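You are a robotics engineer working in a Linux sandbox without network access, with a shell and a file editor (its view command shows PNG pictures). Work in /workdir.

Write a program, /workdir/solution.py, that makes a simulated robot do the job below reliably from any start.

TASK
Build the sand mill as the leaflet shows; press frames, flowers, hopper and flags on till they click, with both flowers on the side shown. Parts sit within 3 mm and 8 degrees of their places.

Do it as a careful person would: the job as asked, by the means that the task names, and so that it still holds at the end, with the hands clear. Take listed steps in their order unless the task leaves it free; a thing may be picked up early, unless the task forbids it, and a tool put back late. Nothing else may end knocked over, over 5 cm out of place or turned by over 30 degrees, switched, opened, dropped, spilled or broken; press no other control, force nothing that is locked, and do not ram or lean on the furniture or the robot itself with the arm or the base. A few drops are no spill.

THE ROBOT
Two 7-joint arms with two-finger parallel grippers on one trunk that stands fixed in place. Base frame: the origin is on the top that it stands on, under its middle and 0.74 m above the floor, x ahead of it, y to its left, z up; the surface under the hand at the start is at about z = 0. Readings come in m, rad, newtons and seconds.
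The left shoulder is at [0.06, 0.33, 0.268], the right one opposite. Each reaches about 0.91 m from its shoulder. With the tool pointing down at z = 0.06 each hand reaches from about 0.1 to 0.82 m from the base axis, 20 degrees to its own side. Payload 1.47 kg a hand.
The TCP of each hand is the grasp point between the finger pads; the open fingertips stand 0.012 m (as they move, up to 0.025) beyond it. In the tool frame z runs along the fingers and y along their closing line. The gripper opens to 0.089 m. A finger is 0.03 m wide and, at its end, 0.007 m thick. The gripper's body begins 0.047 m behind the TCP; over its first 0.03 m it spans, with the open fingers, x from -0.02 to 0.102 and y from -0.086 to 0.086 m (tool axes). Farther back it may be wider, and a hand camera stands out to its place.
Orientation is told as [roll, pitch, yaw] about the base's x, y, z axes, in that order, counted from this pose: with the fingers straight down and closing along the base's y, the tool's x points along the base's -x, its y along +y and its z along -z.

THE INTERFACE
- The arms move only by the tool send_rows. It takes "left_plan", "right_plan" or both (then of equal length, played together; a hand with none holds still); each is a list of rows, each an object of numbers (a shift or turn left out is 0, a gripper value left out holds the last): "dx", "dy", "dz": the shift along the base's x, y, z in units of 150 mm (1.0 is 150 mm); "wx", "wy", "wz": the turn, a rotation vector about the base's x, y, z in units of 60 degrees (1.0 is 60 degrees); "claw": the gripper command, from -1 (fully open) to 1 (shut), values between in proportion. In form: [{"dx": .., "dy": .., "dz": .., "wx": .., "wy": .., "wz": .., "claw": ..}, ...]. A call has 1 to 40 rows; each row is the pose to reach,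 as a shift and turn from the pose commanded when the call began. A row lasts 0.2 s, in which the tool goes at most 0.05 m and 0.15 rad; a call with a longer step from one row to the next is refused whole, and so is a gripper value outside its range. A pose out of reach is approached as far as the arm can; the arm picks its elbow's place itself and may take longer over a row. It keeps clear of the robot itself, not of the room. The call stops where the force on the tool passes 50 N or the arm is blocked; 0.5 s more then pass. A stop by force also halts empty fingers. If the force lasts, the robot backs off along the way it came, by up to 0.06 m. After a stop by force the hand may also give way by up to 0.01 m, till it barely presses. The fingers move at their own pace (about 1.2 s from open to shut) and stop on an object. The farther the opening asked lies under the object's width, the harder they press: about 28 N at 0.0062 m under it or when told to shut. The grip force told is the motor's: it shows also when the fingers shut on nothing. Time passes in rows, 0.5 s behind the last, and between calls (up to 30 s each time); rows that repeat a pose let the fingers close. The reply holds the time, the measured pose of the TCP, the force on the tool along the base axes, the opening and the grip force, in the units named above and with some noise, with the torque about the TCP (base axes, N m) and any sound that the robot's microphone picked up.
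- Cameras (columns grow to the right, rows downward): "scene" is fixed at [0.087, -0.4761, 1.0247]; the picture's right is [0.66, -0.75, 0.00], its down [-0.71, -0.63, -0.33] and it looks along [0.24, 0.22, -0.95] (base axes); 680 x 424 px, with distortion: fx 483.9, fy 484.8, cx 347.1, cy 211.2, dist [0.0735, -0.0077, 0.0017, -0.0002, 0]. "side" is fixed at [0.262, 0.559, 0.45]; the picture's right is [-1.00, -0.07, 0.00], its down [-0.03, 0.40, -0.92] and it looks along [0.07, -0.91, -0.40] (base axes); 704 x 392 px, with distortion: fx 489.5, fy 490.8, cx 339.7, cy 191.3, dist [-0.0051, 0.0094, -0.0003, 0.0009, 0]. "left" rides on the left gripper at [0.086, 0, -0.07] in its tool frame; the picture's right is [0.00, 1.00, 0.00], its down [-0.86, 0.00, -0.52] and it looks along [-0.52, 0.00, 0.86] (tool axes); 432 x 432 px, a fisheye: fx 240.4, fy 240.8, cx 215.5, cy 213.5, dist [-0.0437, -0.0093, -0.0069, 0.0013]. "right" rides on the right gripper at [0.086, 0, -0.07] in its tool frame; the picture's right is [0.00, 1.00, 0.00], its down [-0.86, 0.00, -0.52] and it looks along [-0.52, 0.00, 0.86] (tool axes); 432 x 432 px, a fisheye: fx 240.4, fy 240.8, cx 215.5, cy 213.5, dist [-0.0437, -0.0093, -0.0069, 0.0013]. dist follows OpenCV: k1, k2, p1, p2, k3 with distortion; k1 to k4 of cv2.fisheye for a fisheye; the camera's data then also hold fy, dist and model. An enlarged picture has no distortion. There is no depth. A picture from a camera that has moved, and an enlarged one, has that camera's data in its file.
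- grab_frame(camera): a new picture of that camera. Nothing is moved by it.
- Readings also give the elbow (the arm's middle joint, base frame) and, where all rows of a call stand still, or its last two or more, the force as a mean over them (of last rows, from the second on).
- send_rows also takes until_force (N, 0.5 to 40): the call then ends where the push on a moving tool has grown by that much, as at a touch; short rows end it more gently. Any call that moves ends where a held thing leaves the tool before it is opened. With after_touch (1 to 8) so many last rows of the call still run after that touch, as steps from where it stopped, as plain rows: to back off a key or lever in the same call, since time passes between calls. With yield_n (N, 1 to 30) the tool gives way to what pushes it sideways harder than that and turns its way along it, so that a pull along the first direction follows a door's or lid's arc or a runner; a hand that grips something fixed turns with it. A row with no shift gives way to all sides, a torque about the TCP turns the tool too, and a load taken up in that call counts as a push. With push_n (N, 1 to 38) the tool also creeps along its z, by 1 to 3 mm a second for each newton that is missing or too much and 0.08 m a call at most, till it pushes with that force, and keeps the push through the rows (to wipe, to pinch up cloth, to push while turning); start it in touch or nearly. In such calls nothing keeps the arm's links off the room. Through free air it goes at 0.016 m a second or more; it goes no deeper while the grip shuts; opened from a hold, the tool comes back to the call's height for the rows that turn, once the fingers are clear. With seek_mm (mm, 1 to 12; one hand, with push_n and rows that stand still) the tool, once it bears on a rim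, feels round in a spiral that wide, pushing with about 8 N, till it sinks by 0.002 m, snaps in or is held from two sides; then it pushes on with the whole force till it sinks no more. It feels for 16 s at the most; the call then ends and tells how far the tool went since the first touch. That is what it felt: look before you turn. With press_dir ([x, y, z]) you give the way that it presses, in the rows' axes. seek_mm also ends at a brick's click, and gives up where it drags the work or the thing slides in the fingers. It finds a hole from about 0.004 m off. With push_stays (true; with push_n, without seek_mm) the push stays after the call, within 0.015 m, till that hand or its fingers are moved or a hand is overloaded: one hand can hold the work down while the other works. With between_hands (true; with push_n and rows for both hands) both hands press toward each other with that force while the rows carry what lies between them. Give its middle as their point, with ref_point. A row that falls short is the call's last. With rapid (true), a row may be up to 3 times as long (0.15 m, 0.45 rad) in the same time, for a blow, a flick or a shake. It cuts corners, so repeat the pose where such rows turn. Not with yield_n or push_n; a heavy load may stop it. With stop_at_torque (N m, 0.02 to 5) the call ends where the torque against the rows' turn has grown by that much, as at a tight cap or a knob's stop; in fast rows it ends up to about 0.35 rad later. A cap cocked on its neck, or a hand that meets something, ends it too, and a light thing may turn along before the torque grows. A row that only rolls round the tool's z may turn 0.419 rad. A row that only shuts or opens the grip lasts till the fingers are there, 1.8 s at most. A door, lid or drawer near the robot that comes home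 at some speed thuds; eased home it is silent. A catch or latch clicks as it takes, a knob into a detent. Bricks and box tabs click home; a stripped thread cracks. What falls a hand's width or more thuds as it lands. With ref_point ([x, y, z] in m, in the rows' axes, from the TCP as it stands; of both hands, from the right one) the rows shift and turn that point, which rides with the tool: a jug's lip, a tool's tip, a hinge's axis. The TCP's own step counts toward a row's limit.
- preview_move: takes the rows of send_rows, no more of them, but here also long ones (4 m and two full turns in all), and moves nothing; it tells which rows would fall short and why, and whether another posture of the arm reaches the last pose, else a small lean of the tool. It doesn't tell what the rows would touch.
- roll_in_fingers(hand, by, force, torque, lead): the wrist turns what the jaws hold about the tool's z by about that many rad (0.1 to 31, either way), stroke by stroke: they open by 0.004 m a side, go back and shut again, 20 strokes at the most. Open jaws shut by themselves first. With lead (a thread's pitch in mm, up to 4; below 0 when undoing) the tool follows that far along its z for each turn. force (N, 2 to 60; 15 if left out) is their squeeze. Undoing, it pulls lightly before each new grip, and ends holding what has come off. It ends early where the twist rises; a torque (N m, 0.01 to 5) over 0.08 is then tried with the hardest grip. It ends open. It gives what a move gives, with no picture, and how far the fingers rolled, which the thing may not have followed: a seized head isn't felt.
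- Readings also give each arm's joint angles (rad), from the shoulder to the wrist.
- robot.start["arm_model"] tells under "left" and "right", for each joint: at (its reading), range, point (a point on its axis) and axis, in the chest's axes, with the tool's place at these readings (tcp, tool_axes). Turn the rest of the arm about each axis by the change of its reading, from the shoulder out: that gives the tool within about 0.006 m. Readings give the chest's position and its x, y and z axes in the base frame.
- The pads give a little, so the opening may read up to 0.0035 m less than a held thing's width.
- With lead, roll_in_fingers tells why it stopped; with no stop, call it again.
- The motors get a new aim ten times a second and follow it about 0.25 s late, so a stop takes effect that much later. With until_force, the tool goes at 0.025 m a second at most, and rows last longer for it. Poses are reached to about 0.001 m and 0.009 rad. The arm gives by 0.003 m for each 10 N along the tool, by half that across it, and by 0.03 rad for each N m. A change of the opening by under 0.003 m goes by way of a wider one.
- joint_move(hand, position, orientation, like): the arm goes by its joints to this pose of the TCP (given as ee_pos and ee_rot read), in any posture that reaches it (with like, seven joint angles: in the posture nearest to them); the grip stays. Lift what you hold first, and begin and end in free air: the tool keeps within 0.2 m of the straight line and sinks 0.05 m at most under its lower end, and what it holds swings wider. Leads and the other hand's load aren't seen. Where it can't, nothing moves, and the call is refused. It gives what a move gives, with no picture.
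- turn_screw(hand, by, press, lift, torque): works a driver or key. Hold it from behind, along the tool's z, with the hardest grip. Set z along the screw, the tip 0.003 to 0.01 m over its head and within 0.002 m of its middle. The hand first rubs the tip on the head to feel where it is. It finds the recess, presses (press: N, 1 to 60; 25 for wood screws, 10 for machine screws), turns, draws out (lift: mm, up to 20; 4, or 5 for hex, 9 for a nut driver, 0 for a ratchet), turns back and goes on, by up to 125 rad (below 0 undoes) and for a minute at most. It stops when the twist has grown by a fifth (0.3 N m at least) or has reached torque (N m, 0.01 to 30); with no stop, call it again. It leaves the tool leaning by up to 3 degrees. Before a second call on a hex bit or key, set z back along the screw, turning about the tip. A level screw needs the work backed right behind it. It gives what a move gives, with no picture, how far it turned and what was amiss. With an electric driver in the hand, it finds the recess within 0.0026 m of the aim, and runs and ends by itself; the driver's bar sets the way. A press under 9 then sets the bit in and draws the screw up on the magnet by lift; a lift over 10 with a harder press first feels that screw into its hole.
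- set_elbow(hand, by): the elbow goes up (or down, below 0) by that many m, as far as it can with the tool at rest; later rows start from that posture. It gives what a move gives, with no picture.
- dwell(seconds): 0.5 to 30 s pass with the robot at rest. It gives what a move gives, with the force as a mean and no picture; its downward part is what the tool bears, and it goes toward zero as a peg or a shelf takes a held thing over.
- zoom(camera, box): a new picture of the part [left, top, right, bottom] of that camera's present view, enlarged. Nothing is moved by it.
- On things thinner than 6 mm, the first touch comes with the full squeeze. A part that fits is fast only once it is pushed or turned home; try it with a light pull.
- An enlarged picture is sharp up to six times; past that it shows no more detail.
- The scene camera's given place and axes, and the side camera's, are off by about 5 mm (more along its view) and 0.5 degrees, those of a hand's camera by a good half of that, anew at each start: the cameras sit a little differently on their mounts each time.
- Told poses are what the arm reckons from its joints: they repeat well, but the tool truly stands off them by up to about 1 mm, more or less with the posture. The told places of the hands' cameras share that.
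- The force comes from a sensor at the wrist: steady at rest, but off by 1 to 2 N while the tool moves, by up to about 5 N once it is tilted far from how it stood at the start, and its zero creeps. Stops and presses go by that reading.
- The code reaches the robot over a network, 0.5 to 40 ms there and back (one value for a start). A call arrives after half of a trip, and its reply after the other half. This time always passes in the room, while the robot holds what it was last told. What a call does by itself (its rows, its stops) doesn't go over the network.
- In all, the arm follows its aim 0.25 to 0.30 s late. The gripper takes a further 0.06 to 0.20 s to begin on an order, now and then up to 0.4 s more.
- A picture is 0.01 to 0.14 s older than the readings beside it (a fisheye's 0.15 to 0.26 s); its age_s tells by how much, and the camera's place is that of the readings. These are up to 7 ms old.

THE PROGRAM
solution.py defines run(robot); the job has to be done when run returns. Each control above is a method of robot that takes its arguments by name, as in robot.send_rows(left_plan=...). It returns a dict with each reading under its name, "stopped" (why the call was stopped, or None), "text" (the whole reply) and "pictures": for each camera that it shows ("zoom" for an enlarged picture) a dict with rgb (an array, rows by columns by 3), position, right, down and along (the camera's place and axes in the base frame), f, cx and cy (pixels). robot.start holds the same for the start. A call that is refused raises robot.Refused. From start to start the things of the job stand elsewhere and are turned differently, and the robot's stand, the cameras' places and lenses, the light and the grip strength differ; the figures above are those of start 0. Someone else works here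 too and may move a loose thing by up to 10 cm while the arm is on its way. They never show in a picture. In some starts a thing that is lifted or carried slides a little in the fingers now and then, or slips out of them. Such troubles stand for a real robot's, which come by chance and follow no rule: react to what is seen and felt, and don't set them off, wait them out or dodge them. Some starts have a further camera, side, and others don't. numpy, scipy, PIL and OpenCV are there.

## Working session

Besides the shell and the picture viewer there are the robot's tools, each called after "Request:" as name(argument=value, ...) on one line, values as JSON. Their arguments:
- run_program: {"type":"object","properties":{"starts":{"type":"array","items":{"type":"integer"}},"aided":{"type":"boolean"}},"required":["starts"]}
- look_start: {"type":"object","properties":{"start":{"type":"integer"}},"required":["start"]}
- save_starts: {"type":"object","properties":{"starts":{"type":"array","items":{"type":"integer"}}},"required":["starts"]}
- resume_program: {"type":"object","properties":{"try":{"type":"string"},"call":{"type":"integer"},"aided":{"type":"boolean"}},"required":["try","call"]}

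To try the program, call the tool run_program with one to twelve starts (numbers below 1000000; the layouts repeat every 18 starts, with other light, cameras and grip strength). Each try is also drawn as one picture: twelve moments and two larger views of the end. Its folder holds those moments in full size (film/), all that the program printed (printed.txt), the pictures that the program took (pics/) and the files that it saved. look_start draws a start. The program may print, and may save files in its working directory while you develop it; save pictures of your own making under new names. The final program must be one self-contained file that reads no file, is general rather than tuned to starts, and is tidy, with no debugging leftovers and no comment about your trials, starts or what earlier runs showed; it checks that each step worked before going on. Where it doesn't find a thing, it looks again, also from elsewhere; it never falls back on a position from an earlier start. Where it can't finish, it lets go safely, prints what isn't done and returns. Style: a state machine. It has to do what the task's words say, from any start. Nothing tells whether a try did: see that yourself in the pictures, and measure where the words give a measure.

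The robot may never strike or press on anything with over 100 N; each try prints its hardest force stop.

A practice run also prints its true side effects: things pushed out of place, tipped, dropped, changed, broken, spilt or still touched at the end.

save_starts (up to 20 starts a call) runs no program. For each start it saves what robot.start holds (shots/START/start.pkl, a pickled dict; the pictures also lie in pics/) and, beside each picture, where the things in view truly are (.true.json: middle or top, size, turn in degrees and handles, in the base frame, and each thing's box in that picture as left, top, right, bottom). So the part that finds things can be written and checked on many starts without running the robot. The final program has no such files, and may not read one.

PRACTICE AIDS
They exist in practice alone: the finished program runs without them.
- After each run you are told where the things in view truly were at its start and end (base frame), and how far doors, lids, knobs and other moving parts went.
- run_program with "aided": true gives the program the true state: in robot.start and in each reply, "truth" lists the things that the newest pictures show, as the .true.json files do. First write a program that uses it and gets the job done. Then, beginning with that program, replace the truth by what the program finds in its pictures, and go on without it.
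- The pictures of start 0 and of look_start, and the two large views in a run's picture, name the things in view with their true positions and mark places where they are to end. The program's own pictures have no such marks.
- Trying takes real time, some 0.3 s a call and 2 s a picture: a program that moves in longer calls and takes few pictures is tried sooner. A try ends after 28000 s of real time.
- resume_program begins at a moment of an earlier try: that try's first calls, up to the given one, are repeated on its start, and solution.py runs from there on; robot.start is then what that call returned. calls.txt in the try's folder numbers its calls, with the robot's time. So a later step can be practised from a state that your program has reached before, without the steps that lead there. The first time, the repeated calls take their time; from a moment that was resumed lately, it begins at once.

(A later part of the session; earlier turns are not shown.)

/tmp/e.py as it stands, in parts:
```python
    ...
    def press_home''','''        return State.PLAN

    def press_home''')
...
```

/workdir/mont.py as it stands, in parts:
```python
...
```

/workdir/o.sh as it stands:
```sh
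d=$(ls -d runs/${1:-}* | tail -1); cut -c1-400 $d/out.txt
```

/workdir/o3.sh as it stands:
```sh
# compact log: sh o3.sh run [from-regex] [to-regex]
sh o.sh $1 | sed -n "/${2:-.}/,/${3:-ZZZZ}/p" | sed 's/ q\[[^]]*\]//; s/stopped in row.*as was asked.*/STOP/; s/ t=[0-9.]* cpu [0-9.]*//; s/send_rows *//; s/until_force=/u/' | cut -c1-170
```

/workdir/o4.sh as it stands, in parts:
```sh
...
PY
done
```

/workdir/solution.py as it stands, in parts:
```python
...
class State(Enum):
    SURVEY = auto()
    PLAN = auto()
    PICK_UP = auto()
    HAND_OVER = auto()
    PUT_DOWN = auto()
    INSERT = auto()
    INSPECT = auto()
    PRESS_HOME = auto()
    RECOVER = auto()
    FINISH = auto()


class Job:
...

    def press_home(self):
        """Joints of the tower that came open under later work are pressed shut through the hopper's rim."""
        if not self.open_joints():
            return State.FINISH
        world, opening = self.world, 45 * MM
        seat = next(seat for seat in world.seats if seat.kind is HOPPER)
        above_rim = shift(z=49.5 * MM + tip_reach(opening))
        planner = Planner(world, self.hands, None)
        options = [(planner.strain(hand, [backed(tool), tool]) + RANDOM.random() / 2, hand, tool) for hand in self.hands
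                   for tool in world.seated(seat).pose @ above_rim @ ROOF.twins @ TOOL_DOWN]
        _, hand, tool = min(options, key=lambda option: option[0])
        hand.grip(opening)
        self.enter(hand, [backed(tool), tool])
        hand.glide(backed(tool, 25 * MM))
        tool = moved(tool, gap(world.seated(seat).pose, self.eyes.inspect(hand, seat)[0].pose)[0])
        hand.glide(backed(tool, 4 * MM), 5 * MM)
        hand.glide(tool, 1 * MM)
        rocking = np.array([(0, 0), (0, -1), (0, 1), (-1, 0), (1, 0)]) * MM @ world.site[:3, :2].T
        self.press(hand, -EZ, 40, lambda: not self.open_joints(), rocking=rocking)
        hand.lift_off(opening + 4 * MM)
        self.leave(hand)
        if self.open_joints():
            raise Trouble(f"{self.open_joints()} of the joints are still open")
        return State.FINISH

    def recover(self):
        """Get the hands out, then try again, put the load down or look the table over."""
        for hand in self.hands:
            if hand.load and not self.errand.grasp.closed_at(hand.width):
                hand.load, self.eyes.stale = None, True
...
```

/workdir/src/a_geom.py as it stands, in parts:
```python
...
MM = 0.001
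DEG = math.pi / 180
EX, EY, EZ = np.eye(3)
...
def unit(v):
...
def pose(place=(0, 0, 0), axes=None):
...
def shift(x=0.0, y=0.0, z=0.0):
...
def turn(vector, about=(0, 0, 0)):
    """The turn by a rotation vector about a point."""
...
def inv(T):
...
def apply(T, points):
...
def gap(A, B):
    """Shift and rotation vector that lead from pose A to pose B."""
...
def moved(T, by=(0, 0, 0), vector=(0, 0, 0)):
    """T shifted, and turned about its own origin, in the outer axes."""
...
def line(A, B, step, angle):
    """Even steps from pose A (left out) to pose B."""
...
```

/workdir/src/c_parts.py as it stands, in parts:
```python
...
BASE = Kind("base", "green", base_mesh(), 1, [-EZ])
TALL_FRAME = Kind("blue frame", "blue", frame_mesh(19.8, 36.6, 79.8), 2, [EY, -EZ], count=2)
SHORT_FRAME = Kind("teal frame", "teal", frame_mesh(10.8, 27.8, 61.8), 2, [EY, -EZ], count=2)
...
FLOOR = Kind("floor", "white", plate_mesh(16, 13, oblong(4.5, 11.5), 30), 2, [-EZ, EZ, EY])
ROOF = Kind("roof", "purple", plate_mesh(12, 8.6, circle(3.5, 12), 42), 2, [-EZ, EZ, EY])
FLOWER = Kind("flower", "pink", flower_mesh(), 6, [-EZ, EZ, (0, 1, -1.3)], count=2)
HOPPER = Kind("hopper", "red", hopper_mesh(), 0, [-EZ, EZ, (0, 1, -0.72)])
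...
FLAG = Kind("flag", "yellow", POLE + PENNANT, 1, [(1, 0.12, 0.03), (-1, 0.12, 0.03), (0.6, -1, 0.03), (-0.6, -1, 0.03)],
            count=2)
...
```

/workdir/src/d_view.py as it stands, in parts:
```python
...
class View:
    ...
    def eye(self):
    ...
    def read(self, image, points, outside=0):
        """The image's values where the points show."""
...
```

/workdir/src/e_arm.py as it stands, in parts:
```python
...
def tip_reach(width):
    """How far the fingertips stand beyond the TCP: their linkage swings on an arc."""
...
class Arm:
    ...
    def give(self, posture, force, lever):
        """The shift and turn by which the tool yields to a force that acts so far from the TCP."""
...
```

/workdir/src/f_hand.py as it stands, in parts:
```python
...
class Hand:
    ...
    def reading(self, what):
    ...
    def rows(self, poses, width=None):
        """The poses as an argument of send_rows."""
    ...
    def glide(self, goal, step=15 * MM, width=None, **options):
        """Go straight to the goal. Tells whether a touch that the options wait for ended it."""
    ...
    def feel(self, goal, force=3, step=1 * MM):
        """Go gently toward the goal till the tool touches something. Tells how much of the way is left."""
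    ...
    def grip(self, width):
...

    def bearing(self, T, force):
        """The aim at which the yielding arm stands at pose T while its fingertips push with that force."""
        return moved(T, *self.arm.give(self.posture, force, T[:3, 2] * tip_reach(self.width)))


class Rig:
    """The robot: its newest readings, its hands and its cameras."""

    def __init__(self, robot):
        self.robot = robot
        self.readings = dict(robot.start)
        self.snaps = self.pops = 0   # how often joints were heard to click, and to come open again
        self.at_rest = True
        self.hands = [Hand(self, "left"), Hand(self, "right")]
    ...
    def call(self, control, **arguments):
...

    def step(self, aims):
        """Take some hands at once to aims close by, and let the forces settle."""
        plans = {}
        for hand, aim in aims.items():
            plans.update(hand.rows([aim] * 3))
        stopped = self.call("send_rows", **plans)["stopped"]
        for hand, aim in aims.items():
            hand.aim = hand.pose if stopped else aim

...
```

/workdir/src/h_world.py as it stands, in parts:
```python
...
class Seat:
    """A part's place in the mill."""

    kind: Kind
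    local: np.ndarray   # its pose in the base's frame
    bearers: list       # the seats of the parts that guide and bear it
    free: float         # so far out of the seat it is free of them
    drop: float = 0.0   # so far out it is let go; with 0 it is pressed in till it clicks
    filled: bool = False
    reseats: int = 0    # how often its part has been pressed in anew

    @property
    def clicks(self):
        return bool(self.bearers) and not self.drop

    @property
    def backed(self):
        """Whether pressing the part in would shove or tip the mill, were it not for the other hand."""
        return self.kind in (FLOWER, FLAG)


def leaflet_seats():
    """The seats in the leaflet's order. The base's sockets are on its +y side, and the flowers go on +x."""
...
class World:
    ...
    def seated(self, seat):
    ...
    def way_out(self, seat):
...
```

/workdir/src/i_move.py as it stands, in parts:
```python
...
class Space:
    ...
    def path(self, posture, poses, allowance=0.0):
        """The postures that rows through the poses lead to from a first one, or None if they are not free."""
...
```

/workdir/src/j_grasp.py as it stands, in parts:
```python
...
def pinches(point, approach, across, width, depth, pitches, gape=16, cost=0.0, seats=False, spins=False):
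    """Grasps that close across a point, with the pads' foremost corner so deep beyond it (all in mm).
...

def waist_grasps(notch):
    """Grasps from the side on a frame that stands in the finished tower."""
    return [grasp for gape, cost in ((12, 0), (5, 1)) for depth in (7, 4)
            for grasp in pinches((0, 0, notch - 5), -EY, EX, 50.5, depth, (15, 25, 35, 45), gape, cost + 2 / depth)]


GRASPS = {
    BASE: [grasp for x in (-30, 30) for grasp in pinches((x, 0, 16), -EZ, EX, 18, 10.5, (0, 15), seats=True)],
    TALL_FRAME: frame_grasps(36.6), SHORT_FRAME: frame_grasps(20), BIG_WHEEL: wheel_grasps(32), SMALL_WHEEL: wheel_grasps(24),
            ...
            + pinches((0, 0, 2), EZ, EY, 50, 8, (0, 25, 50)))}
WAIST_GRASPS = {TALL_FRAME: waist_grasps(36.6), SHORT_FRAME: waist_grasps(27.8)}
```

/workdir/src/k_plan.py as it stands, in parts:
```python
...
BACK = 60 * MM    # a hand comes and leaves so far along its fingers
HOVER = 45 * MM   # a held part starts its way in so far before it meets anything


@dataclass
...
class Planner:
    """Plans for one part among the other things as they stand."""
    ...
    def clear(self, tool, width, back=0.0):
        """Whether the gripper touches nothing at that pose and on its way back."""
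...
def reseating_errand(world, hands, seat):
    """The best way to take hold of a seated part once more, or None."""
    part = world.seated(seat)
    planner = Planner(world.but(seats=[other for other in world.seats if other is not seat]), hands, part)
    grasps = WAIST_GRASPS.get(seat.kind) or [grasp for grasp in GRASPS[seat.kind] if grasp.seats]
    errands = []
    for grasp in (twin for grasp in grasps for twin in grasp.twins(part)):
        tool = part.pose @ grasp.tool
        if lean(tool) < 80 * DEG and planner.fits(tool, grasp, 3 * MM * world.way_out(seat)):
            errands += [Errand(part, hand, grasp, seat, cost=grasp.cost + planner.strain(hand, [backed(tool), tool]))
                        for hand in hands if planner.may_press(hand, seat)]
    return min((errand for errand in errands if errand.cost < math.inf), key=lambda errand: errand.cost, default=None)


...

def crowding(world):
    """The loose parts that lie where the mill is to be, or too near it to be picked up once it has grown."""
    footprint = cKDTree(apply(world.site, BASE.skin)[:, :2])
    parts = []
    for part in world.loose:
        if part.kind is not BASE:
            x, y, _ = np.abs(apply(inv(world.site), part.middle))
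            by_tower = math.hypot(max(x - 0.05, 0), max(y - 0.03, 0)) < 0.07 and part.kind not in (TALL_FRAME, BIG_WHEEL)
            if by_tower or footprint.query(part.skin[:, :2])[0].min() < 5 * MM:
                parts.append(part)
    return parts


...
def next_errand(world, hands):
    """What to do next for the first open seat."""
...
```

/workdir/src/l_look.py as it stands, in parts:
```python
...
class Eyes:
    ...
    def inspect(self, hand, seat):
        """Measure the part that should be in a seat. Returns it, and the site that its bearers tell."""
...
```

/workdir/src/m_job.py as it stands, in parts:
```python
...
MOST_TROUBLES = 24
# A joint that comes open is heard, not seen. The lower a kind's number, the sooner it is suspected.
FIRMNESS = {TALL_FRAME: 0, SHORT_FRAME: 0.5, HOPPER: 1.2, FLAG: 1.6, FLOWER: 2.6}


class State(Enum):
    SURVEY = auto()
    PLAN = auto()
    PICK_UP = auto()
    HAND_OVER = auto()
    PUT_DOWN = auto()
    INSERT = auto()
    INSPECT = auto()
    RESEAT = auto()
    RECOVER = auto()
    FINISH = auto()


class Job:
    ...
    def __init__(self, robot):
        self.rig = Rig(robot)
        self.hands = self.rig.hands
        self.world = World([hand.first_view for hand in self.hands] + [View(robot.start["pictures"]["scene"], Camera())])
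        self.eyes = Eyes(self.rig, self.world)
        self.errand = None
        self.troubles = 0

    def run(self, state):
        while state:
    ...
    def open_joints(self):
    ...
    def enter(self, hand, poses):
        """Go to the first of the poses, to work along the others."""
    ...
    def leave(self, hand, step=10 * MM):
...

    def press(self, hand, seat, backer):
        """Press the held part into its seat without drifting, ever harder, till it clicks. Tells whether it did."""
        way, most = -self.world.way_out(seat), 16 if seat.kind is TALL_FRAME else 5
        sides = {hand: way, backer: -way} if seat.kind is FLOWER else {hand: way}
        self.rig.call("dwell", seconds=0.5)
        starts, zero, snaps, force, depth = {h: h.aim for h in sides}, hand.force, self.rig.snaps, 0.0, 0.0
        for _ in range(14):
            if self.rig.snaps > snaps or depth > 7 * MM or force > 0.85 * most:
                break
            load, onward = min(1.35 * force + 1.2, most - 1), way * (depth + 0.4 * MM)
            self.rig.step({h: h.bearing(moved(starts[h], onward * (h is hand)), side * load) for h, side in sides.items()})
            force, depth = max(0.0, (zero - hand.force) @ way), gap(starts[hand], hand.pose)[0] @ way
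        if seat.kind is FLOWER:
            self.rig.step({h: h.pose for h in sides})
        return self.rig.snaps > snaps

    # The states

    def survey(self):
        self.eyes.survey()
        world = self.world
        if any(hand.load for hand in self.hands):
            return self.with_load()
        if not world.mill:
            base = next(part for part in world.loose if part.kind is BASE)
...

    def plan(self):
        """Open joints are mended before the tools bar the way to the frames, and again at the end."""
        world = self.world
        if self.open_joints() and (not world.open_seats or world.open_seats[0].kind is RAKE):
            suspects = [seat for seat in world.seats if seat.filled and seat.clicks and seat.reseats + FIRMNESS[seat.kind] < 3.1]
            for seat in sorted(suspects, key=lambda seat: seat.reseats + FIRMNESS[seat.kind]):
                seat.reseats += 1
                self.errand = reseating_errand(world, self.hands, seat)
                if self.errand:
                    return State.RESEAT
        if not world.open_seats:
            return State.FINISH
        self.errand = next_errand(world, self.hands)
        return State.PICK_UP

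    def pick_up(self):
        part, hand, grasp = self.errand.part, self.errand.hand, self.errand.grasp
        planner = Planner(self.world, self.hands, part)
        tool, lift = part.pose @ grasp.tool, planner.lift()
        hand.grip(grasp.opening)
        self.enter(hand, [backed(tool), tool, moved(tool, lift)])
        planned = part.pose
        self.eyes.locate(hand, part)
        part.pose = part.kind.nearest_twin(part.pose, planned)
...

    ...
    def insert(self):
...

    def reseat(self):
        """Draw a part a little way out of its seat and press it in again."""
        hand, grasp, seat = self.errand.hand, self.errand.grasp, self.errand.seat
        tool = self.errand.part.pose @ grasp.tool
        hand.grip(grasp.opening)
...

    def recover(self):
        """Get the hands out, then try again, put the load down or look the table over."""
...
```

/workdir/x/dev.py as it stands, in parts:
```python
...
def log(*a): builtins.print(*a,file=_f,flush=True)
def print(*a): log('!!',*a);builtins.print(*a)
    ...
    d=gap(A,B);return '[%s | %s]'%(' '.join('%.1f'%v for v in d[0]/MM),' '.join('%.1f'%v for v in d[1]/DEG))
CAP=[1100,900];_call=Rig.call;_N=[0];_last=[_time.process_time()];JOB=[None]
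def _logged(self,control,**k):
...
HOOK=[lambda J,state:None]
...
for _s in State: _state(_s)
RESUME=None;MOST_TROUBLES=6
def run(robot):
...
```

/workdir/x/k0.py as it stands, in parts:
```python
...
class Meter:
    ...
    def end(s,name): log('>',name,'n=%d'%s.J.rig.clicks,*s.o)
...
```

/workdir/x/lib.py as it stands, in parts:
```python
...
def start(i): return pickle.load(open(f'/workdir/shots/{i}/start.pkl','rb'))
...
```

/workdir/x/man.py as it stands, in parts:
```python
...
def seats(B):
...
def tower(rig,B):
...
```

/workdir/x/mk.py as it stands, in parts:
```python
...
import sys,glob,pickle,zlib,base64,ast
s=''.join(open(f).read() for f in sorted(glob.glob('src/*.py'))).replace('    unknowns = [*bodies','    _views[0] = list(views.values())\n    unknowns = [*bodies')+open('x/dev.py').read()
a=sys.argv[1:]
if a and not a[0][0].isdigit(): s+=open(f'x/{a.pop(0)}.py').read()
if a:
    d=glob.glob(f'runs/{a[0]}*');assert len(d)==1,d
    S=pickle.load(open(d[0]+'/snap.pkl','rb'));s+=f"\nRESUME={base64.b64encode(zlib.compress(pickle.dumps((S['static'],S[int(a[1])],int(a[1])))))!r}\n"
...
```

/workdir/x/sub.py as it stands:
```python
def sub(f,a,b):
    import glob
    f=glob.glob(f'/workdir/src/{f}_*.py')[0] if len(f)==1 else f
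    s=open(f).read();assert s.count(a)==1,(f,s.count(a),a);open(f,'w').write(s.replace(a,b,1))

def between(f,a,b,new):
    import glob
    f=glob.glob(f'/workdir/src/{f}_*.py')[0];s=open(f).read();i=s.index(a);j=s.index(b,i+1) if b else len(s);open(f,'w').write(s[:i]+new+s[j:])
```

```bash
cd /workdir && cat > x/k4.py <<'E'
def wr(h): return np.r_[h.force,h.reading('moment')]
def end_pose(T,e,th):
    z=np.array([-e*math.sin(th),0,-math.cos(th)]);x=np.array([-e*math.cos(th),0,math.sin(th)])
    return T@pose(np.array([46.5*e,0,12])*MM+15*MM*x-tip_reach(44*MM)*z,np.c_[x,np.cross(z,x),z])
def heard(J): return ''.join(w[0].upper() for w in re.findall('snap|pop',' '.join(re.findall('heard:.*',J.rig.readings['text']))))
def both(J,plans):
    k={}
    for h,p in plans.items(): k.update(h.rows(p))
    r=J.rig.call('send_rows',**k)
    for h,p in plans.items(): h.aim=h.pose if r['stopped'] else p[-1]
def bear(J,tools,most,balance,full=False):
    R=J.world.site[:3,:3];o=[]
    both(J,{h:line(h.aim,moved(T,1.5*MM*EZ),1,1)*3 for h,T in tools.items()})
    J.rig.call('dwell',seconds=.5);zero={h:wr(h) for h in tools};st={h:h.aim for h in tools};F={h:0 for h in tools};D={h:0 for h in tools}
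    for _ in range(18):
        if (J.rig.clicks>=9 and not full) or min(F.values())>.85*most or max(D.values())>7*MM: break
        load=min(1.35*min(F.values())+1.2,most-1)
        J.rig.step({h:h.bearing(moved(st[h],-EZ*(D[h]+.4*MM)),-EZ*load) for h in tools});s=''
        for h in tools:
            w=wr(h)-zero[h];F[h]=max(0,w[2]);D[h]=-gap(st[h],h.pose)[0][2];f=w[:3]@R;m=w[3:]@R[:,0]
            st[h]=turn(R[:,0]*m*balance,(h.pose@shift(-15*MM,0,tip_reach(h.width)))[:3,3])@st[h]
            s+='%.0f(%.1f,%.1f|%d)'%(f[2],f[0],f[1],m*1e3)
        if max(F.values())>.7: o.append(s+heard(J))
    both(J,{h:[h.pose,moved(h.pose,2*MM*EZ),moved(h.pose,4*MM*EZ)] for h in tools})
    log('> n=%d'%J.rig.clicks,*o,'off',heard(J))
def hook(J,st):
    W=J.world
    L=[s.local for s in W.seats]
    for new,old in zip((11,12,13),(13,11,12)): W.seats[new].local=L[old]
    seat=W.seats[4];tools={}
    for h in J.hands:
        T=end_pose(W.site@pose(seat.local[:3,3]),h.arm.mirror,72*DEG);up=moved(T,4*MM*EZ)
        log('> clear',Planner(W,J.hands,None).clear(up,44*MM,BACK))
        h.grip(44*MM);J.enter(h,[backed(up),up]);h.glide(backed(up,30*MM))
        p=J.eyes.inspect(h,seat)[0].pose;tools[h]=p@inv(W.seated(seat).pose)@T
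    for h,T in tools.items(): h.glide(moved(T,4*MM*EZ),4*MM)
    for n in range(6):
        bear(J,tools,16,(.03,0)[n==3],full=n==4)
        if J.rig.clicks>=8 and n<5:
            h=J.hands[n%2];T=tools[h];o=[]
            h.glide(moved(T,1*MM*EZ),2*MM);h.feel(moved(T,-2*MM*EZ),2,.5*MM);a=moved(h.aim,-.3*MM*EZ)
            for d in(.8,-.8,0): J.rig.step({h:moved(a,W.site[:3,0]*d*MM)});o.append(heard(J))
            h.glide(moved(T,4*MM*EZ),2*MM);log('> shake',o,J.rig.clicks)
    for h in J.hands: J.leave(h)
    return True
HOOK[0]=hook;CAP[0]=220
E
python3 x/mk.py k4 037_start11 683
```

```text
(no output)
```

Request:
resume_program(try="037_start11", call=683)

```text
start 11: the program ran to its end; ended at 1171 s after 133 calls; force stops 0; side effects: none; picture: runs/041_start11/film.png
truly, at the start (base frame, m): green mill base middle [0.315, -0.055, 0.014], turned -87.0 degrees; white mill floor middle [0.184, -0.161, 0.008], turned -100.0 degrees; purple mill roof middle [0.357, -0.218, 0.008], turned -6.0 degrees; yellow mill wheel middle [0.291, 0.095, 0.031], turned -175.0 degrees; orange mill wheel middle [0.215, 0.213, 0.023], turned -160.0 degrees; red toy spade middle [0.39, -0.362, 0.053], turned -90.0 degrees; blue toy rake middle [0.39, -0.428, 0.048], turned -90.0 degrees; white sieve middle [0.436, -0.135, 0.014], turned -66.0 degrees; tall blue frame middle [0.395, 0.24, 0.055], turned -90.0 degrees; short teal frame middle [0.395, 0.19, 0.046], turned -90.0 degrees; tall blue frame middle [0.395, 0.14, 0.055], turned -90.0 degrees; short teal frame middle [0.395, 0.09, 0.046], turned -90.0 degrees; pink flower middle [0.31, -0.366, 0.03], turned -105.0 degrees; yellow flag middle [0.488, -0.081, 0.004], turned -30.0 degrees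; pink flower middle [0.27, -0.428, 0.03], turned -90.0 degrees; yellow flag middle [0.3, -0.254, 0.004], turned 38.0 degrees
truly, at the end (base frame, m): green mill base middle [0.315, -0.053, 0.014], turned -87.0 degrees; white mill floor middle [0.315, -0.053, 0.104], turned -87.0 degrees; purple mill roof middle [0.315, -0.053, 0.178], turned -86.0 degrees; yellow mill wheel middle [0.315, -0.059, 0.056], turned 3.0 degrees; orange mill wheel middle [0.316, -0.059, 0.139], turned -177.0 degrees; red toy spade middle [0.352, 0.011, 0.053], turned -88.0 degrees; blue toy rake middle [0.358, -0.113, 0.048], turned 95.0 degrees; white sieve middle [0.315, -0.054, 0.226], turned 12.0 degrees; tall blue frame middle [0.313, -0.023, 0.055], turned -87.0 degrees; short teal frame middle [0.313, -0.023, 0.138], turned -87.0 degrees; tall blue frame middle [0.316, -0.083, 0.055], turned -87.0 degrees; short teal frame middle [0.317, -0.083, 0.138], turned -87.0 degrees; pink flower middle [0.317, -0.099, 0.056], turned 3.0 degrees; yellow flag middle [0.322, -0.01, 0.214], turned -82.0 degrees; pink flower middle [0.318, -0.1, 0.139], turned -172.0 degrees; yellow flag middle [0.328, -0.095, 0.214], turned -87.0 degrees
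```

```bash
cd /workdir; d=$(ls -d runs/* | tail -1); grep -E "^>|^!!|Error|CHECK" $d/out.txt | cut -c1-700
```

```text
> clear True
  CHECK floor 1.5 mm 1.0 deg (-0.1 -0.3 97.2 | 0.4 0.8 -179.6)
> clear True
  CHECK floor 0.5 mm 0.6 deg (0.4 -0.1 95.9 | 0.0 0.5 -179.6)
> n=9 2(-0.3,-0.3|54)0(-0.1,-0.2|8) 2(-0.2,-0.2|54)-0(0.1,-0.2|19) 2(-0.1,-0.2|54)0(-0.1,0.0|8) 3(-0.2,-0.3|23)0(-0.0,-0.1|9) 3(-0.0,-0.3|25)1(-0.2,-0.2|-20) 3(-0.2,-0.3|25)3(0.2,-0.5|-68) 6(-0.9,-0.4|22)6(1.2,-0.4|-87) 11(-0.9,-0.1|-4)9(1.3,-1.0|-4)S 13(1.4,0.9|-39)14(0.2,-0.6|70)S off 
> shake ['P', 'P', ''] 7
> n=9 1(0.1,-0.1|-8)2(-0.3,-0.3|-17) 3(0.2,-0.1|37)3(0.3,0.2|-28) 6(0.1,-0.3|117)6(-0.6,0.8|-54) 11(0.2,-0.6|-20)12(-0.5,-0.7|-9)SS off 
> shake ['', 'P', ''] 7
> n=8 3(-0.1,-0.3|77)3(0.3,-0.2|-39) 6(-0.6,-0.6|55)7(0.3,-1.4|26)S 11(0.6,0.8|60)9(-0.4,-0.2|38)S off P
> shake ['P', '', ''] 7
> n=7 3(-0.3,-0.2|65)0(-0.3,0.1|-10) 3(-0.4,-0.3|65)0(-0.3,0.1|-11) 3(-0.2,0.0|56)0(-0.3,0.0|-11) 3(-0.4,-0.2|65)0(-0.4,0.1|-21) 3(-0.2,-0.2|65)0(-0.4,0.0|-13) 3(-0.1,-0.2|75)0(-0.4,0.1|-23) 2(-0.2,-0.2|74)0(-0.5,0.0|-23) 2(-0.2,0.1|64)0(-0.4,0.0|-22) 3(-0.1,-0.1|75)0(-0.3,0.1|-22) 3(0.0,0.0|65)0(-0.4,0.0|-13) 2(0.0,0.1|65)0(-0.3,0.0|-13) 3(0.0,0.2|56)0(-0.3,0.1|-23) 2(0.0,0.2|66)0(-0.3,0.0|-13) 3(-0.1,0.1|65)0(-0.3,0.0|-13) 2(0.0,0.1|55)0(-0.3,0.0|-12) 3(-0.1,0.2|56)0(-0.1,0.0|-12) off 
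> n=7 3(-0.0,-0.4|97)-0(0.1,-0.1|0) 3(-0.0,-0.4|89)-0(0.1,-0.2|1) 3(-0.0,-0.6|99)-0(0.1,-0.2|1) 3(0.2,-0.0|-33)-0(0.4,-0.2|2) 3(0.0,0.1|-44)-0(0.3,-0.1|1) 3(-0.0,-0.1|-34)-0(0.3,-0.1|1) 3(0.2,0.1|-44)-0(0.2,-0.0|1) 3(0.1,0.2|-54)-0(0.4,-0.0|-7) 3(0.2,-0.0|-43)-0(0.4,-0.0|-8) 3(0.3,-0.1|68)-0(0.6,-0.1|2) 3(0.2,-0.0|67)-0(0.5,-0.1|2) 3(0.1,-0.0|66)-0(0.4,-0.1|2) 3(0.3,-0.0|67)-0(0.4,-0.1|2) 3(0.2,-0.1|-24)-0(0.3,0.1|-7) 3(0.2,-0.2|-24)-0(0.4,-0.0|-7) 4(-0.0,-0.1|-34)-0(0.3,-0.1|2) off 
> n=7 2(0.1,-0.3|56)0(-0.5,0.2|0) 3(-0.1,-0.3|56)0(-0.4,0.2|-11) 3(0.1,-0.3|57)0(-0.4,0.3|-11) 2(0.4,-0.4|57)0(-0.3,0.2|-10) 3(-0.0,-0.3|5)0(-0.3,0.2|-2) 3(0.2,-0.1|-3)0(-0.4,0.3|-10) 3(0.1,-0.1|-5)0(-0.2,0.2|-1) 3(0.1,-0.0|-3)0(-0.3,0.1|-2) 3(0.3,0.2|-4)0(-0.3,0.2|-11) 3(0.2,-0.0|-4)0(-0.3,0.4|-11) 3(0.0,0.1|-5)0(-0.3,0.2|-12) 3(0.2,-0.1|-4)0(-0.4,0.3|-11) 3(0.2,0.1|-14)0(-0.2,0.2|-1) 3(0.3,-0.0|-4)0(-0.4,0.2|-11) 3(0.2,0.1|-4)0(-0.3,0.4|-11) 3(0.3,-0.0|-4)0(-0.2,0.2|-11) off 
```

```bash
cd /workdir
python3 - <<'E'
import sys;sys.path.insert(0,'x')
from sub import *
sub('m','''# A joint that comes open is heard, not seen. The lower a kind's number, the sooner it is suspected.
FIRMNESS = {TALL_FRAME: 0, SHORT_FRAME: 0.5, HOPPER: 1.2, FLAG: 1.6, FLOWER: 2.6}
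''','''# A joint that comes open is heard, not seen. So these kinds are pressed in turn till all have clicked again:
# the floor and the roof for the frames under them, the others for themselves.
MENDING = [FLOOR, ROOF, FLOOR, HOPPER, ROOF, FLOOR, SHORT_FRAME, FLOOR, FLAG, ROOF, FLOOR, FLOWER, ROOF, FLOOR]
''')
sub('m','''    RESEAT = auto()
''','''    PRESS_HOME = auto()
    RESEAT = auto()
''')
sub('m','''        self.errand = None
        self.troubles = 0
''','''        self.errand = None
        self.suspects = [seat for kind in MENDING for seat in self.world.seats if seat.kind is kind]
        self.troubles = 0
''')
between('m','    def press(self','    # The states','''    def push(self, pushes, most, done, still=None):
        """Push with each hand its way, without drifting and ever harder, till it is done. One hand may just hold still."""
        self.rig.call("dwell", seconds=0.5)
        pushes = [Push(hand, way) for hand, way in pushes.items()]
        active = [push for push in pushes if push.hand is not still]
        for _ in range(18):
            force = min(push.force for push in active)
            if done() or force > 0.85 * most or max(push.depth for push in active) > 7 * MM:
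                break
            load = min(1.35 * force + 1.2, most - 1)
            for push in active:
                push.advance(load)
            self.rig.step({push.hand: push.aim(load) for push in pushes})

    def press(self, hand, seat, backer):
        """Press the held part into its seat till it clicks. Tells whether it did."""
        way, snaps = -self.world.way_out(seat), self.rig.snaps
        ways = {hand: way, backer: -way} if seat.kind is FLOWER else {hand: way}
        self.push(ways, 16 if seat.kind is TALL_FRAME else 5, lambda: self.rig.snaps > snaps, backer)
        if seat.kind is FLOWER:
            self.rig.step({h: h.pose for h in ways})
        return self.rig.snaps > snaps

''')
sub('m','def push(self, pushes, most','def push(self, ways, most')
sub('m','for hand, way in pushes.items()]','for hand, way in ways.items()]')
between('m','    def plan(self','    def pick_up','''    def plan(self):
        if self.world.open_seats:
            self.errand = next_errand(self.world, self.hands)
            return State.PICK_UP
        if self.open_joints() and self.suspects:
            return State.RESEAT if self.suspects[0].clicks else State.PRESS_HOME
        return State.FINISH

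''')
sub('m','''    def reseat(self):
        """Draw a part a little way out of its seat and press it in again."""
        hand, grasp, seat = self.errand.hand, self.errand.grasp, self.errand.seat
''','''    def press_home(self):
        """Press on both ends of a plate at once, so that the frames under it click again."""
        seat, tools = self.suspects.pop(0), {}
        for hand in self.hands:
            tool = moved(plate_end(self.world.site, seat, hand.arm.mirror), 4 * MM * EZ)
            hand.grip(STRADDLE)
            self.enter(hand, [backed(tool), tool])
            hand.glide(backed(tool, 30 * MM))
            tools[hand] = self.eyes.inspect(hand, seat)[0].pose @ inv(self.world.seated(seat).pose) @ tool
        for hand, tool in tools.items():
            hand.glide(tool, 4 * MM)
        for _ in range(5):
            heard = self.rig.snaps + self.rig.pops
            self.rig.step({hand: moved(tool, -2 * MM * EZ) for hand, tool in tools.items()})
            self.push(dict.fromkeys(tools, -EZ), 18 if seat.kind is FLOOR else 6, lambda: not self.open_joints())
            self.rig.step({hand: moved(hand.pose, 3 * MM * EZ) for hand in tools}, relax=True)
            if not self.open_joints() or self.rig.snaps + self.rig.pops == heard:
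                break
        for hand in self.hands:
            self.leave(hand)
        return State.PLAN

    def reseat(self):
        """Draw a part a little way out of its seat and press it in again."""
        self.errand = reseating_errand(self.world, self.hands, self.suspects.pop(0))
        if not self.errand:
            return State.PLAN
        hand, grasp, seat = self.errand.hand, self.errand.grasp, self.errand.seat
''')
sub('f','''    def step(self, aims):
        """Take some hands at once to aims close by, and let the forces settle."""
        plans = {}
        for hand, aim in aims.items():
            plans.update(hand.rows([aim] * 3))
''','''    def step(self, aims, relax=False):
        """Take some hands at once to aims close by, and let the forces settle. They may first let their strain go."""
        plans = {}
        for hand, aim in aims.items():
            plans.update(hand.rows([hand.pose if relax else aim, aim, aim]))
''')
between('f','''
    def bearing(self''','class Rig','''

class Push:
    """A hand's push in one direction, from where it is aimed at the start."""

    def __init__(self, hand, way):
        self.hand, self.way = hand, way
        self.start, self.onward = hand.aim, 0.0
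        self.free_force, self.free_moment = hand.force, hand.reading("moment")

    @property
    def force(self):
        return max(0.0, (self.free_force - self.hand.force) @ self.way)

    @property
    def depth(self):
        return gap(self.start, self.hand.pose)[0] @ self.way

    def advance(self, load):
        """Aim a little farther. Empty fingers also roll, till both bear alike."""
        hand = self.hand
        self.onward = max(self.depth, self.onward if self.force < 0.5 * min(load, 1.2) else -math.inf) + 0.4 * MM
        if not hand.load:
            axis = unit(np.cross(hand.pose[:3, 1], self.way))
            roll = 0.03 * (hand.reading("moment") - self.free_moment) @ axis
            self.start = turn(axis * roll, apply(self.start, (-15 * MM, 0, tip_reach(hand.width)))) @ self.start

    def aim(self, load):
        """The aim at which the yielding arm keeps to its line while its fingertips push with that load."""
        hand, T = self.hand, moved(self.start, self.way * self.onward)
        return moved(T, *hand.arm.give(hand.posture, self.way * load, T[:3, 2] * tip_reach(hand.width)))


''')
sub('f','''    def advance(self, load):''','''    def advance(self):''')
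sub('f','self.force < 0.5 * min(load, 1.2)','self.force < 0.6')
sub('m','push.advance(load)','push.advance()')
sub('h','''    reseats: int = 0    # how often its part has been pressed in anew
''','')
sub('k','''HOVER = 45 * MM   # a held part starts its way in so far before it meets anything
''','''HOVER = 45 * MM   # a held part starts its way in so far before it meets anything
STRADDLE = 44 * MM   # open so wide, the fingers pass a flower and still stand on a plate
''')
sub('k','''def crowding(''','''def plate_end(site, seat, end):
    """The pose in which the lower corners of both fingertips touch the top of a plate at its +x or -x end."""
    touch = pose(seat.local[:3, 3] + (46.5 * MM * end, 0, 12 * MM), np.c_[-EX * end, EY * end, -EZ])
    return site @ touch @ turn(EY * 72 * DEG) @ shift(15 * MM, 0, -tip_reach(STRADDLE))


def crowding(''')
sub('k','grasps = WAIST_GRASPS.get(seat.kind) or [grasp','grasps = WAIST_GRASPS if seat.kind is SHORT_FRAME else [grasp')
between('j','def waist_grasps','GRASPS = {\n    BASE','')
sub('j','WAIST_GRASPS = {TALL_FRAME: waist_grasps(36.6), SHORT_FRAME: waist_grasps(27.8)}','''# From the side on a teal frame that stands in the finished tower.
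WAIST_GRASPS = [grasp for gape, cost in ((12, 0), (5, 1)) for depth in (7, 4)
                for grasp in pinches((0, 0, 23), -EY, EX, 50.5, depth, (15, 25, 35, 45), gape, cost + 2 / depth)]''')
s=open('x/dev.py').read().replace('CAP=[1100,900]','CAP=[1300,900]').replace('MOST_TROUBLES=6','MOST_TROUBLES=10');open('x/dev.py','w').write(s)
E
cat > x/k5.py <<'E'
_done=[0]
def hook(J,st):
    W=J.world
    if not _done[0]:
        _done[0]=1;L=[s.local for s in W.seats]
        for new,old in zip((11,12,13),(13,11,12)): W.seats[new].local=L[old]
        for i in (4,8,4,11,8,4,6,4,15,8,4,10,4):
            J.suspects=[W.seats[i]]
            if W.seats[i].clicks:
                try:
                    if J.reseat() is State.INSPECT: J.inspect()
                except Trouble as e: log('!!',e);J.recover()
            elif J.open_joints() or _done[0]<3:
                if i==8 and _done[0]<3: J.rig.snaps-=1;J.press_home();J.rig.snaps+=1
                else: J.press_home()
            _done[0]+=1;log('>',i,'n',J.rig.clicks)
        return True
HOOK[0]=hook;CAP[0]=420
E
python3 - <<'E'
exec(open('x/lib.py').read())
W=leaflet_seats()
for e in(1,-1):
    th=72*DEG;z=np.array([-e*math.sin(th),0,-math.cos(th)]);x=np.array([-e*math.cos(th),0,math.sin(th)])
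    print(np.abs(plate_end(np.eye(4),W[4],e)-W[4].local@pose(np.array([46.5*e,0,12])*MM+15*MM*x-tip_reach(44*MM)*z,np.c_[x,np.cross(z,x),z])).max())
E
python3 x/mk.py k5 037_start11 683
```

```text
1.1102230246251565e-16
1.1102230246251565e-16
```

Request:
resume_program(try="037_start11", call=683)

```text
start 11: the program ran to its end; ended at 1525 s after 423 calls; force stops 0; side effects: none; picture: runs/042_start11/film.png
truly, at the start (base frame, m): green mill base middle [0.315, -0.055, 0.014], turned -87.0 degrees; white mill floor middle [0.184, -0.161, 0.008], turned -100.0 degrees; purple mill roof middle [0.357, -0.218, 0.008], turned -6.0 degrees; yellow mill wheel middle [0.291, 0.095, 0.031], turned -175.0 degrees; orange mill wheel middle [0.215, 0.213, 0.023], turned -160.0 degrees; red toy spade middle [0.39, -0.362, 0.053], turned -90.0 degrees; blue toy rake middle [0.39, -0.428, 0.048], turned -90.0 degrees; white sieve middle [0.436, -0.135, 0.014], turned -66.0 degrees; tall blue frame middle [0.395, 0.24, 0.055], turned -90.0 degrees; short teal frame middle [0.395, 0.19, 0.046], turned -90.0 degrees; tall blue frame middle [0.395, 0.14, 0.055], turned -90.0 degrees; short teal frame middle [0.395, 0.09, 0.046], turned -90.0 degrees; pink flower middle [0.31, -0.366, 0.03], turned -105.0 degrees; yellow flag middle [0.488, -0.081, 0.004], turned -30.0 degrees; pink flower middle [0.27, -0.428, 0.03], turned -90.0 degrees; yellow flag middle [0.3, -0.254, 0.004], turned 38.0 degrees
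truly, at the end (base frame, m): green mill base middle [0.315, -0.053, 0.014], turned -87.0 degrees; white mill floor middle [0.315, -0.054, 0.104], turned -87.0 degrees; purple mill roof middle [0.314, -0.054, 0.178], turned -87.0 degrees; yellow mill wheel middle [0.314, -0.059, 0.056], turned 3.0 degrees; orange mill wheel middle [0.315, -0.06, 0.139], turned -177.0 degrees; red toy spade middle [0.352, 0.011, 0.053], turned -88.0 degrees; blue toy rake middle [0.358, -0.113, 0.048], turned 95.0 degrees; white sieve middle [0.315, -0.054, 0.226], turned 11.0 degrees; tall blue frame middle [0.313, -0.023, 0.055], turned -87.0 degrees; short teal frame middle [0.313, -0.024, 0.138], turned -87.0 degrees; tall blue frame middle [0.316, -0.083, 0.055], turned -87.0 degrees; short teal frame middle [0.316, -0.084, 0.138], turned -87.0 degrees; pink flower middle [0.316, -0.099, 0.056], turned 3.0 degrees; yellow flag middle [0.322, -0.01, 0.214], turned -82.0 degrees; pink flower middle [0.317, -0.1, 0.139], turned -173.0 degrees; yellow flag middle [0.327, -0.095, 0.214], turned -88.0 degrees
EXC  self.call("send_rows", **plans)["stopped"]
              ~~~~~~~~~^^^^^^^^^^^^^^^^^^^^^^
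  File "solution.py", line 2578, in _logged
    if CAP[0]<0 or _time.process_time()>CAP[1]: raise RuntimeError('CAP')
                                                ^^^^^^^^^^^^^^^^^^^^^^^^^
RuntimeError: CAP
```

```bash
cd /workdir; sh o4.sh 042; grep -E "^>|Error" runs/042*/out.txt | tr '\n' ' '; grep "CHECK flag" runs/042*/out.txt
```

```text
--- runs/042_start11
686:PRESS_HOME 1.5/1.0 0.5/0.6 #709<snap,snap> #710<pop> #714<pop> #718<snap,snap> #719<pop> #726<snap> 729:PRESS_HOME 0.6/0.9 0.6/1.0 #747<pop> #749<pop> #768<snap> #769<pop> #777<snap> #778<pop> #794<snap> #795<pop> 806:PRESS_HOME 1.0/0.5 1.1/0.6 #826<snap> #828<snap> #829<pop> #834<pop> #837<snap> #838<snap> 841:RESEAT 0.3/0.1 #852<pop> #857<pop> 0.3/0.0 863:PRESS_HOME 0.8/0.4 0.8/0.4 896:PRESS_HOME 0.8/0.5 0.7/0.6 #916<snap> #917<snap> #918<pop> #926<snap> 929:RESEAT 0.3/0.6 #942<pop,pop> #943<pop,snap> 0.5/1.4 949:PRESS_HOME 1.1/0.9 0.6/0.6 #971<snap,snap> #972<pop> #980<snap> 983:RESEAT 0.5/3.8 0.6/0.4 #1005<pop,pop> 0.3/8.8 
  !! the flag sits 0.3 mm and 9 degrees off
 1012:RECOVER 1012:PRESS_HOME 0.6/0.2 0.6/0.4 1037:PRESS_HOME 0.7/0.5 0.7/0.5 #1057<snap> 1060:RESEAT 2.7/0.6 1.5/2.6 #1077<pop> 1.1/0.1 1090:PRESS_HOME 0.6/0.5 0.9/0.4 TRACEBACK cpu 29
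> 4 n 9 > 8 n 7 > 4 n 9 > 11 n 7 > 8 n 7 > 4 n 9 > 6 n 7 > 4 n 9 > 15 n 7 > 8 n 7 > 4 n 8 > 10 n 7     if CAP[0]<0 or _time.process_time()>CAP[1]: raise RuntimeError('CAP') RuntimeError: CAP   CHECK flag 0.5 mm 3.8 deg (-42.0 -0.2 181.3 | 0.1 0.0 3.8)
  CHECK flag 0.3 mm 8.8 deg (-42.0 0.2 182.0 | -0.1 -0.0 8.8)
```

```bash
cd /workdir && f=$(grep "fit[0-9]* flag" runs/042*/out.txt | grep -o "fit[0-9]*" | cut -c4- | xargs printf "runs/042_start11/fit%03d.jpg "); python3 mont.py m0.png 1 $f; python3 -c "
import cv2;a=cv2.imread('m0.png');cv2.imwrite('m0.png',cv2.resize(a,None,fx=1.2,fy=1.2,interpolation=cv2.INTER_CUBIC))"; sh o3.sh 042 '#70[0-9] ' '#727' | cut -c1-175 | tail -24 | sed 's/w4[0-9.\/]*//g'
```

```text
   #702 left (309.1 11.1 134.1 | 0.9 72.6 94.4) F[-0.4, 1.1, -0.1] 
   #703 right (316.1 -115.9 134.0 | -0.7 71.6 -87.6) F[-2.2, 1.7, 1.6] 
   #704 left (308.9 11.0 132.1 | 0.9 72.6 94.3) F[-0.2, 0.7, 0.0]  right (316.2 -116.4 132.4 | -0.6 71.6 -87.6) F[-2.1, 1.5, 1.7] 
   #706 left (309.1 11.2 131.2 | 0.9 72.6 94.3) F[0.0, 0.9, -0.2]  right (316.2 -116.1 131.2 | -0.6 71.6 -87.6) F[-2.0, 1.8, 1.7] 
   #707 left (309.1 11.2 130.1 | 0.9 72.6 94.3) F[-0.2, 0.9, 0.0]  right (316.3 -116.2 130.0 | -0.6 71.6 -87.6) F[-2.1, 1.6, 1.7] 
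   #708 left (309.1 11.2 129.6 | 0.6 72.6 94.0) F[-0.4, 0.7, 2.2]  right (316.4 -116.3 129.6 | -0.2 71.7 -87.2) F[-2.4, 1.7, 4.1] 
   #709 left (309.2 11.5 129.6 | 0.2 72.9 93.7) F[-0.3, 1.5, 6.6]  right (316.5 -116.2 129.6 | -0.0 71.9 -87.0) F[-2.1, 0.8, 8.2]  heard: snap, snap
   #710 left (309.2 11.4 132.6 | 0.2 72.9 93.7) F[-0.2, 0.7, -0.2]  right (316.5 -116.2 132.7 | -0.1 71.9 -87.1) F[-2.0, 1.9, 1.3]  heard: pop
   #711 left (309.3 11.5 131.7 | 0.3 72.9 93.7) F[-0.1, 1.3, 0.0]  right (316.6 -116.2 132.9 | -1.0 71.4 -87.9) F[-2.1, 1.7, 1.6] 
   #713 left (309.3 11.2 130.6 | 0.3 72.9 93.7) F[-0.2, 0.9, -0.2]  right (316.4 -116.3 131.9 | -0.9 71.4 -87.9) F[-2.2, 1.8, 1.5] 
   #714 left (309.0 11.4 129.5 | 0.2 72.9 93.7) F[-0.6, 0.9, 0.3]  right (316.6 -116.0 130.8 | -0.9 71.4 -87.9) F[-2.0, 1.9, 1.7]  heard: pop
   #715 left (309.1 11.4 129.5 | 0.7 72.9 94.1) F[-0.3, 1.0, 2.9]  right (316.6 -116.1 129.8 | -0.8 71.5 -87.7) F[-2.2, 1.9, 2.4] 
   #716 left (309.2 11.4 129.5 | 0.7 72.9 94.1) F[-0.1, 0.7, 2.9]  right (316.7 -116.2 129.6 | -0.4 71.6 -87.3) F[-2.6, 1.7, 4.6] 
   #717 left (309.3 11.5 129.3 | 0.5 73.0 93.9) F[-0.3, 1.6, 5.3]  right (316.7 -116.1 129.5 | -0.2 71.7 -87.2) F[-2.3, 0.8, 7.7] 
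   #718 left (309.1 11.3 129.4 | 0.1 73.0 93.4) F[-0.9, 1.5, 10.5]  right (316.5 -116.1 129.7 | 0.3 71.4 -86.7) F[-2.2, 2.7, 11.3]  heard: snap, snap
   #719 left (309.5 11.5 132.5 | -0.0 73.0 93.3) F[-0.2, 0.8, -0.2]  right (316.2 -115.9 133.1 | 0.2 71.4 -86.8) F[-2.2, 1.7, 1.7]  heard: pop
   #720 left (309.4 11.5 132.3 | 1.4 72.7 94.7) F[-0.2, 0.7, -0.3]  right (316.3 -116.2 132.0 | 0.3 71.4 -86.7) F[-2.2, 1.8, 1.6] 
   #722 left (309.3 11.3 131.2 | 1.4 72.7 94.7) F[-0.5, 0.9, 0.0]  right (316.4 -116.3 131.0 | 0.4 71.4 -86.7) F[-2.1, 1.8, 1.7] 
   #723 left (309.3 11.5 130.3 | 1.4 72.7 94.7) F[-0.3, 0.8, 0.0]  right (316.5 -116.2 130.0 | 0.4 71.4 -86.7) F[-2.0, 1.9, 1.8] 
   #724 left (309.3 11.5 129.9 | 1.0 72.8 94.3) F[-0.4, 0.7, 2.2]  right (316.6 -116.2 129.7 | 0.1 71.5 -86.8) F[-2.3, 1.8, 4.3] 
   #725 left (309.0 11.6 129.7 | 0.5 73.0 93.8) F[-0.6, 1.3, 5.5]  right (316.9 -116.2 129.7 | -0.2 71.3 -87.1) F[-2.4, 0.5, 7.4] 
   #726 left (308.9 11.5 129.6 | 0.2 72.9 93.5) F[-0.4, 1.6, 10.9]  right (316.8 -116.2 129.8 | 0.0 71.6 -86.9) F[-2.1, 2.0, 10.2]  heard: snap
   #727 left (309.2 11.8 132.6 | 0.2 72.9 93.5) F[-0.2, 0.6, -0.3]  right (316.1 -115.9 132.9 | -0.1 71.6 -87.1) F[-2.0, 1.6, 1.6] 
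```

View /workdir/m0.png

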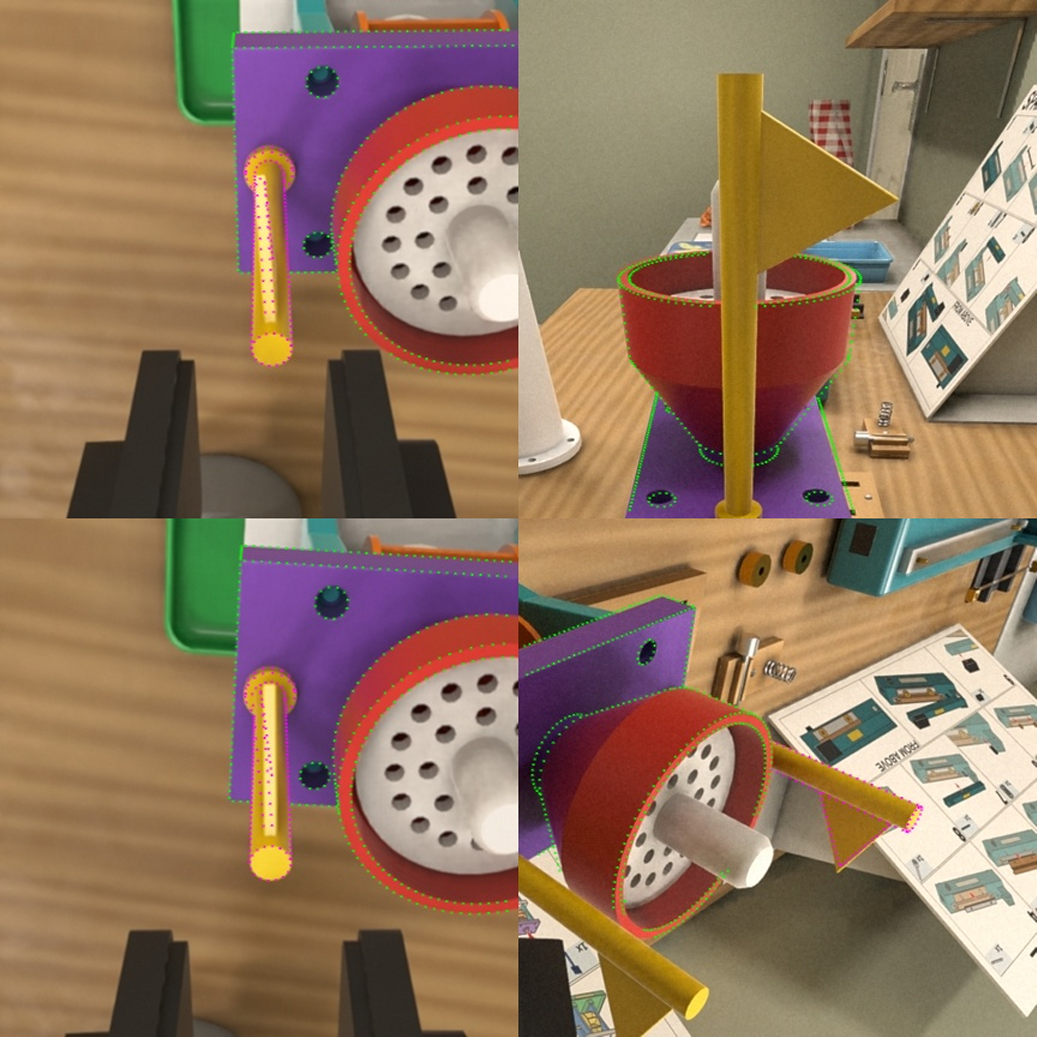

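```bash
cd /workdir
ls runs/037_start11/pics | tail -4; ls runs/037_start11/pics | wc -l; grep -c "zoom\|grab" runs/037_start11/calls.txt; cat runs/037_start11/pics/$(ls runs/037_start11/pics | grep json | tail -1) | cut -c1-400; ls runs/042*/pics | head -4; ls runs/037_start11 | grep -v fit
```

```text
797_zoom.json
797_zoom.png
798_zoom.json
798_zoom.png
396
194
{"position": [0.3519, 0.025, 0.3441], "right": [0.8897, -0.4565, 0.0018], "down": [-0.391, -0.7599, 0.5193], "along": [-0.2357, -0.4627, -0.8546], "f": 538.3, "cx": 219.5, "cy": 188.0, "age_s": 0.194}
1009_zoom.json
1009_zoom.png
1010_zoom.json
1010_zoom.png
calls.txt
film
film.png
out.txt
pics
printed.txt
snap.pkl
solution.py
sv.pkl
```

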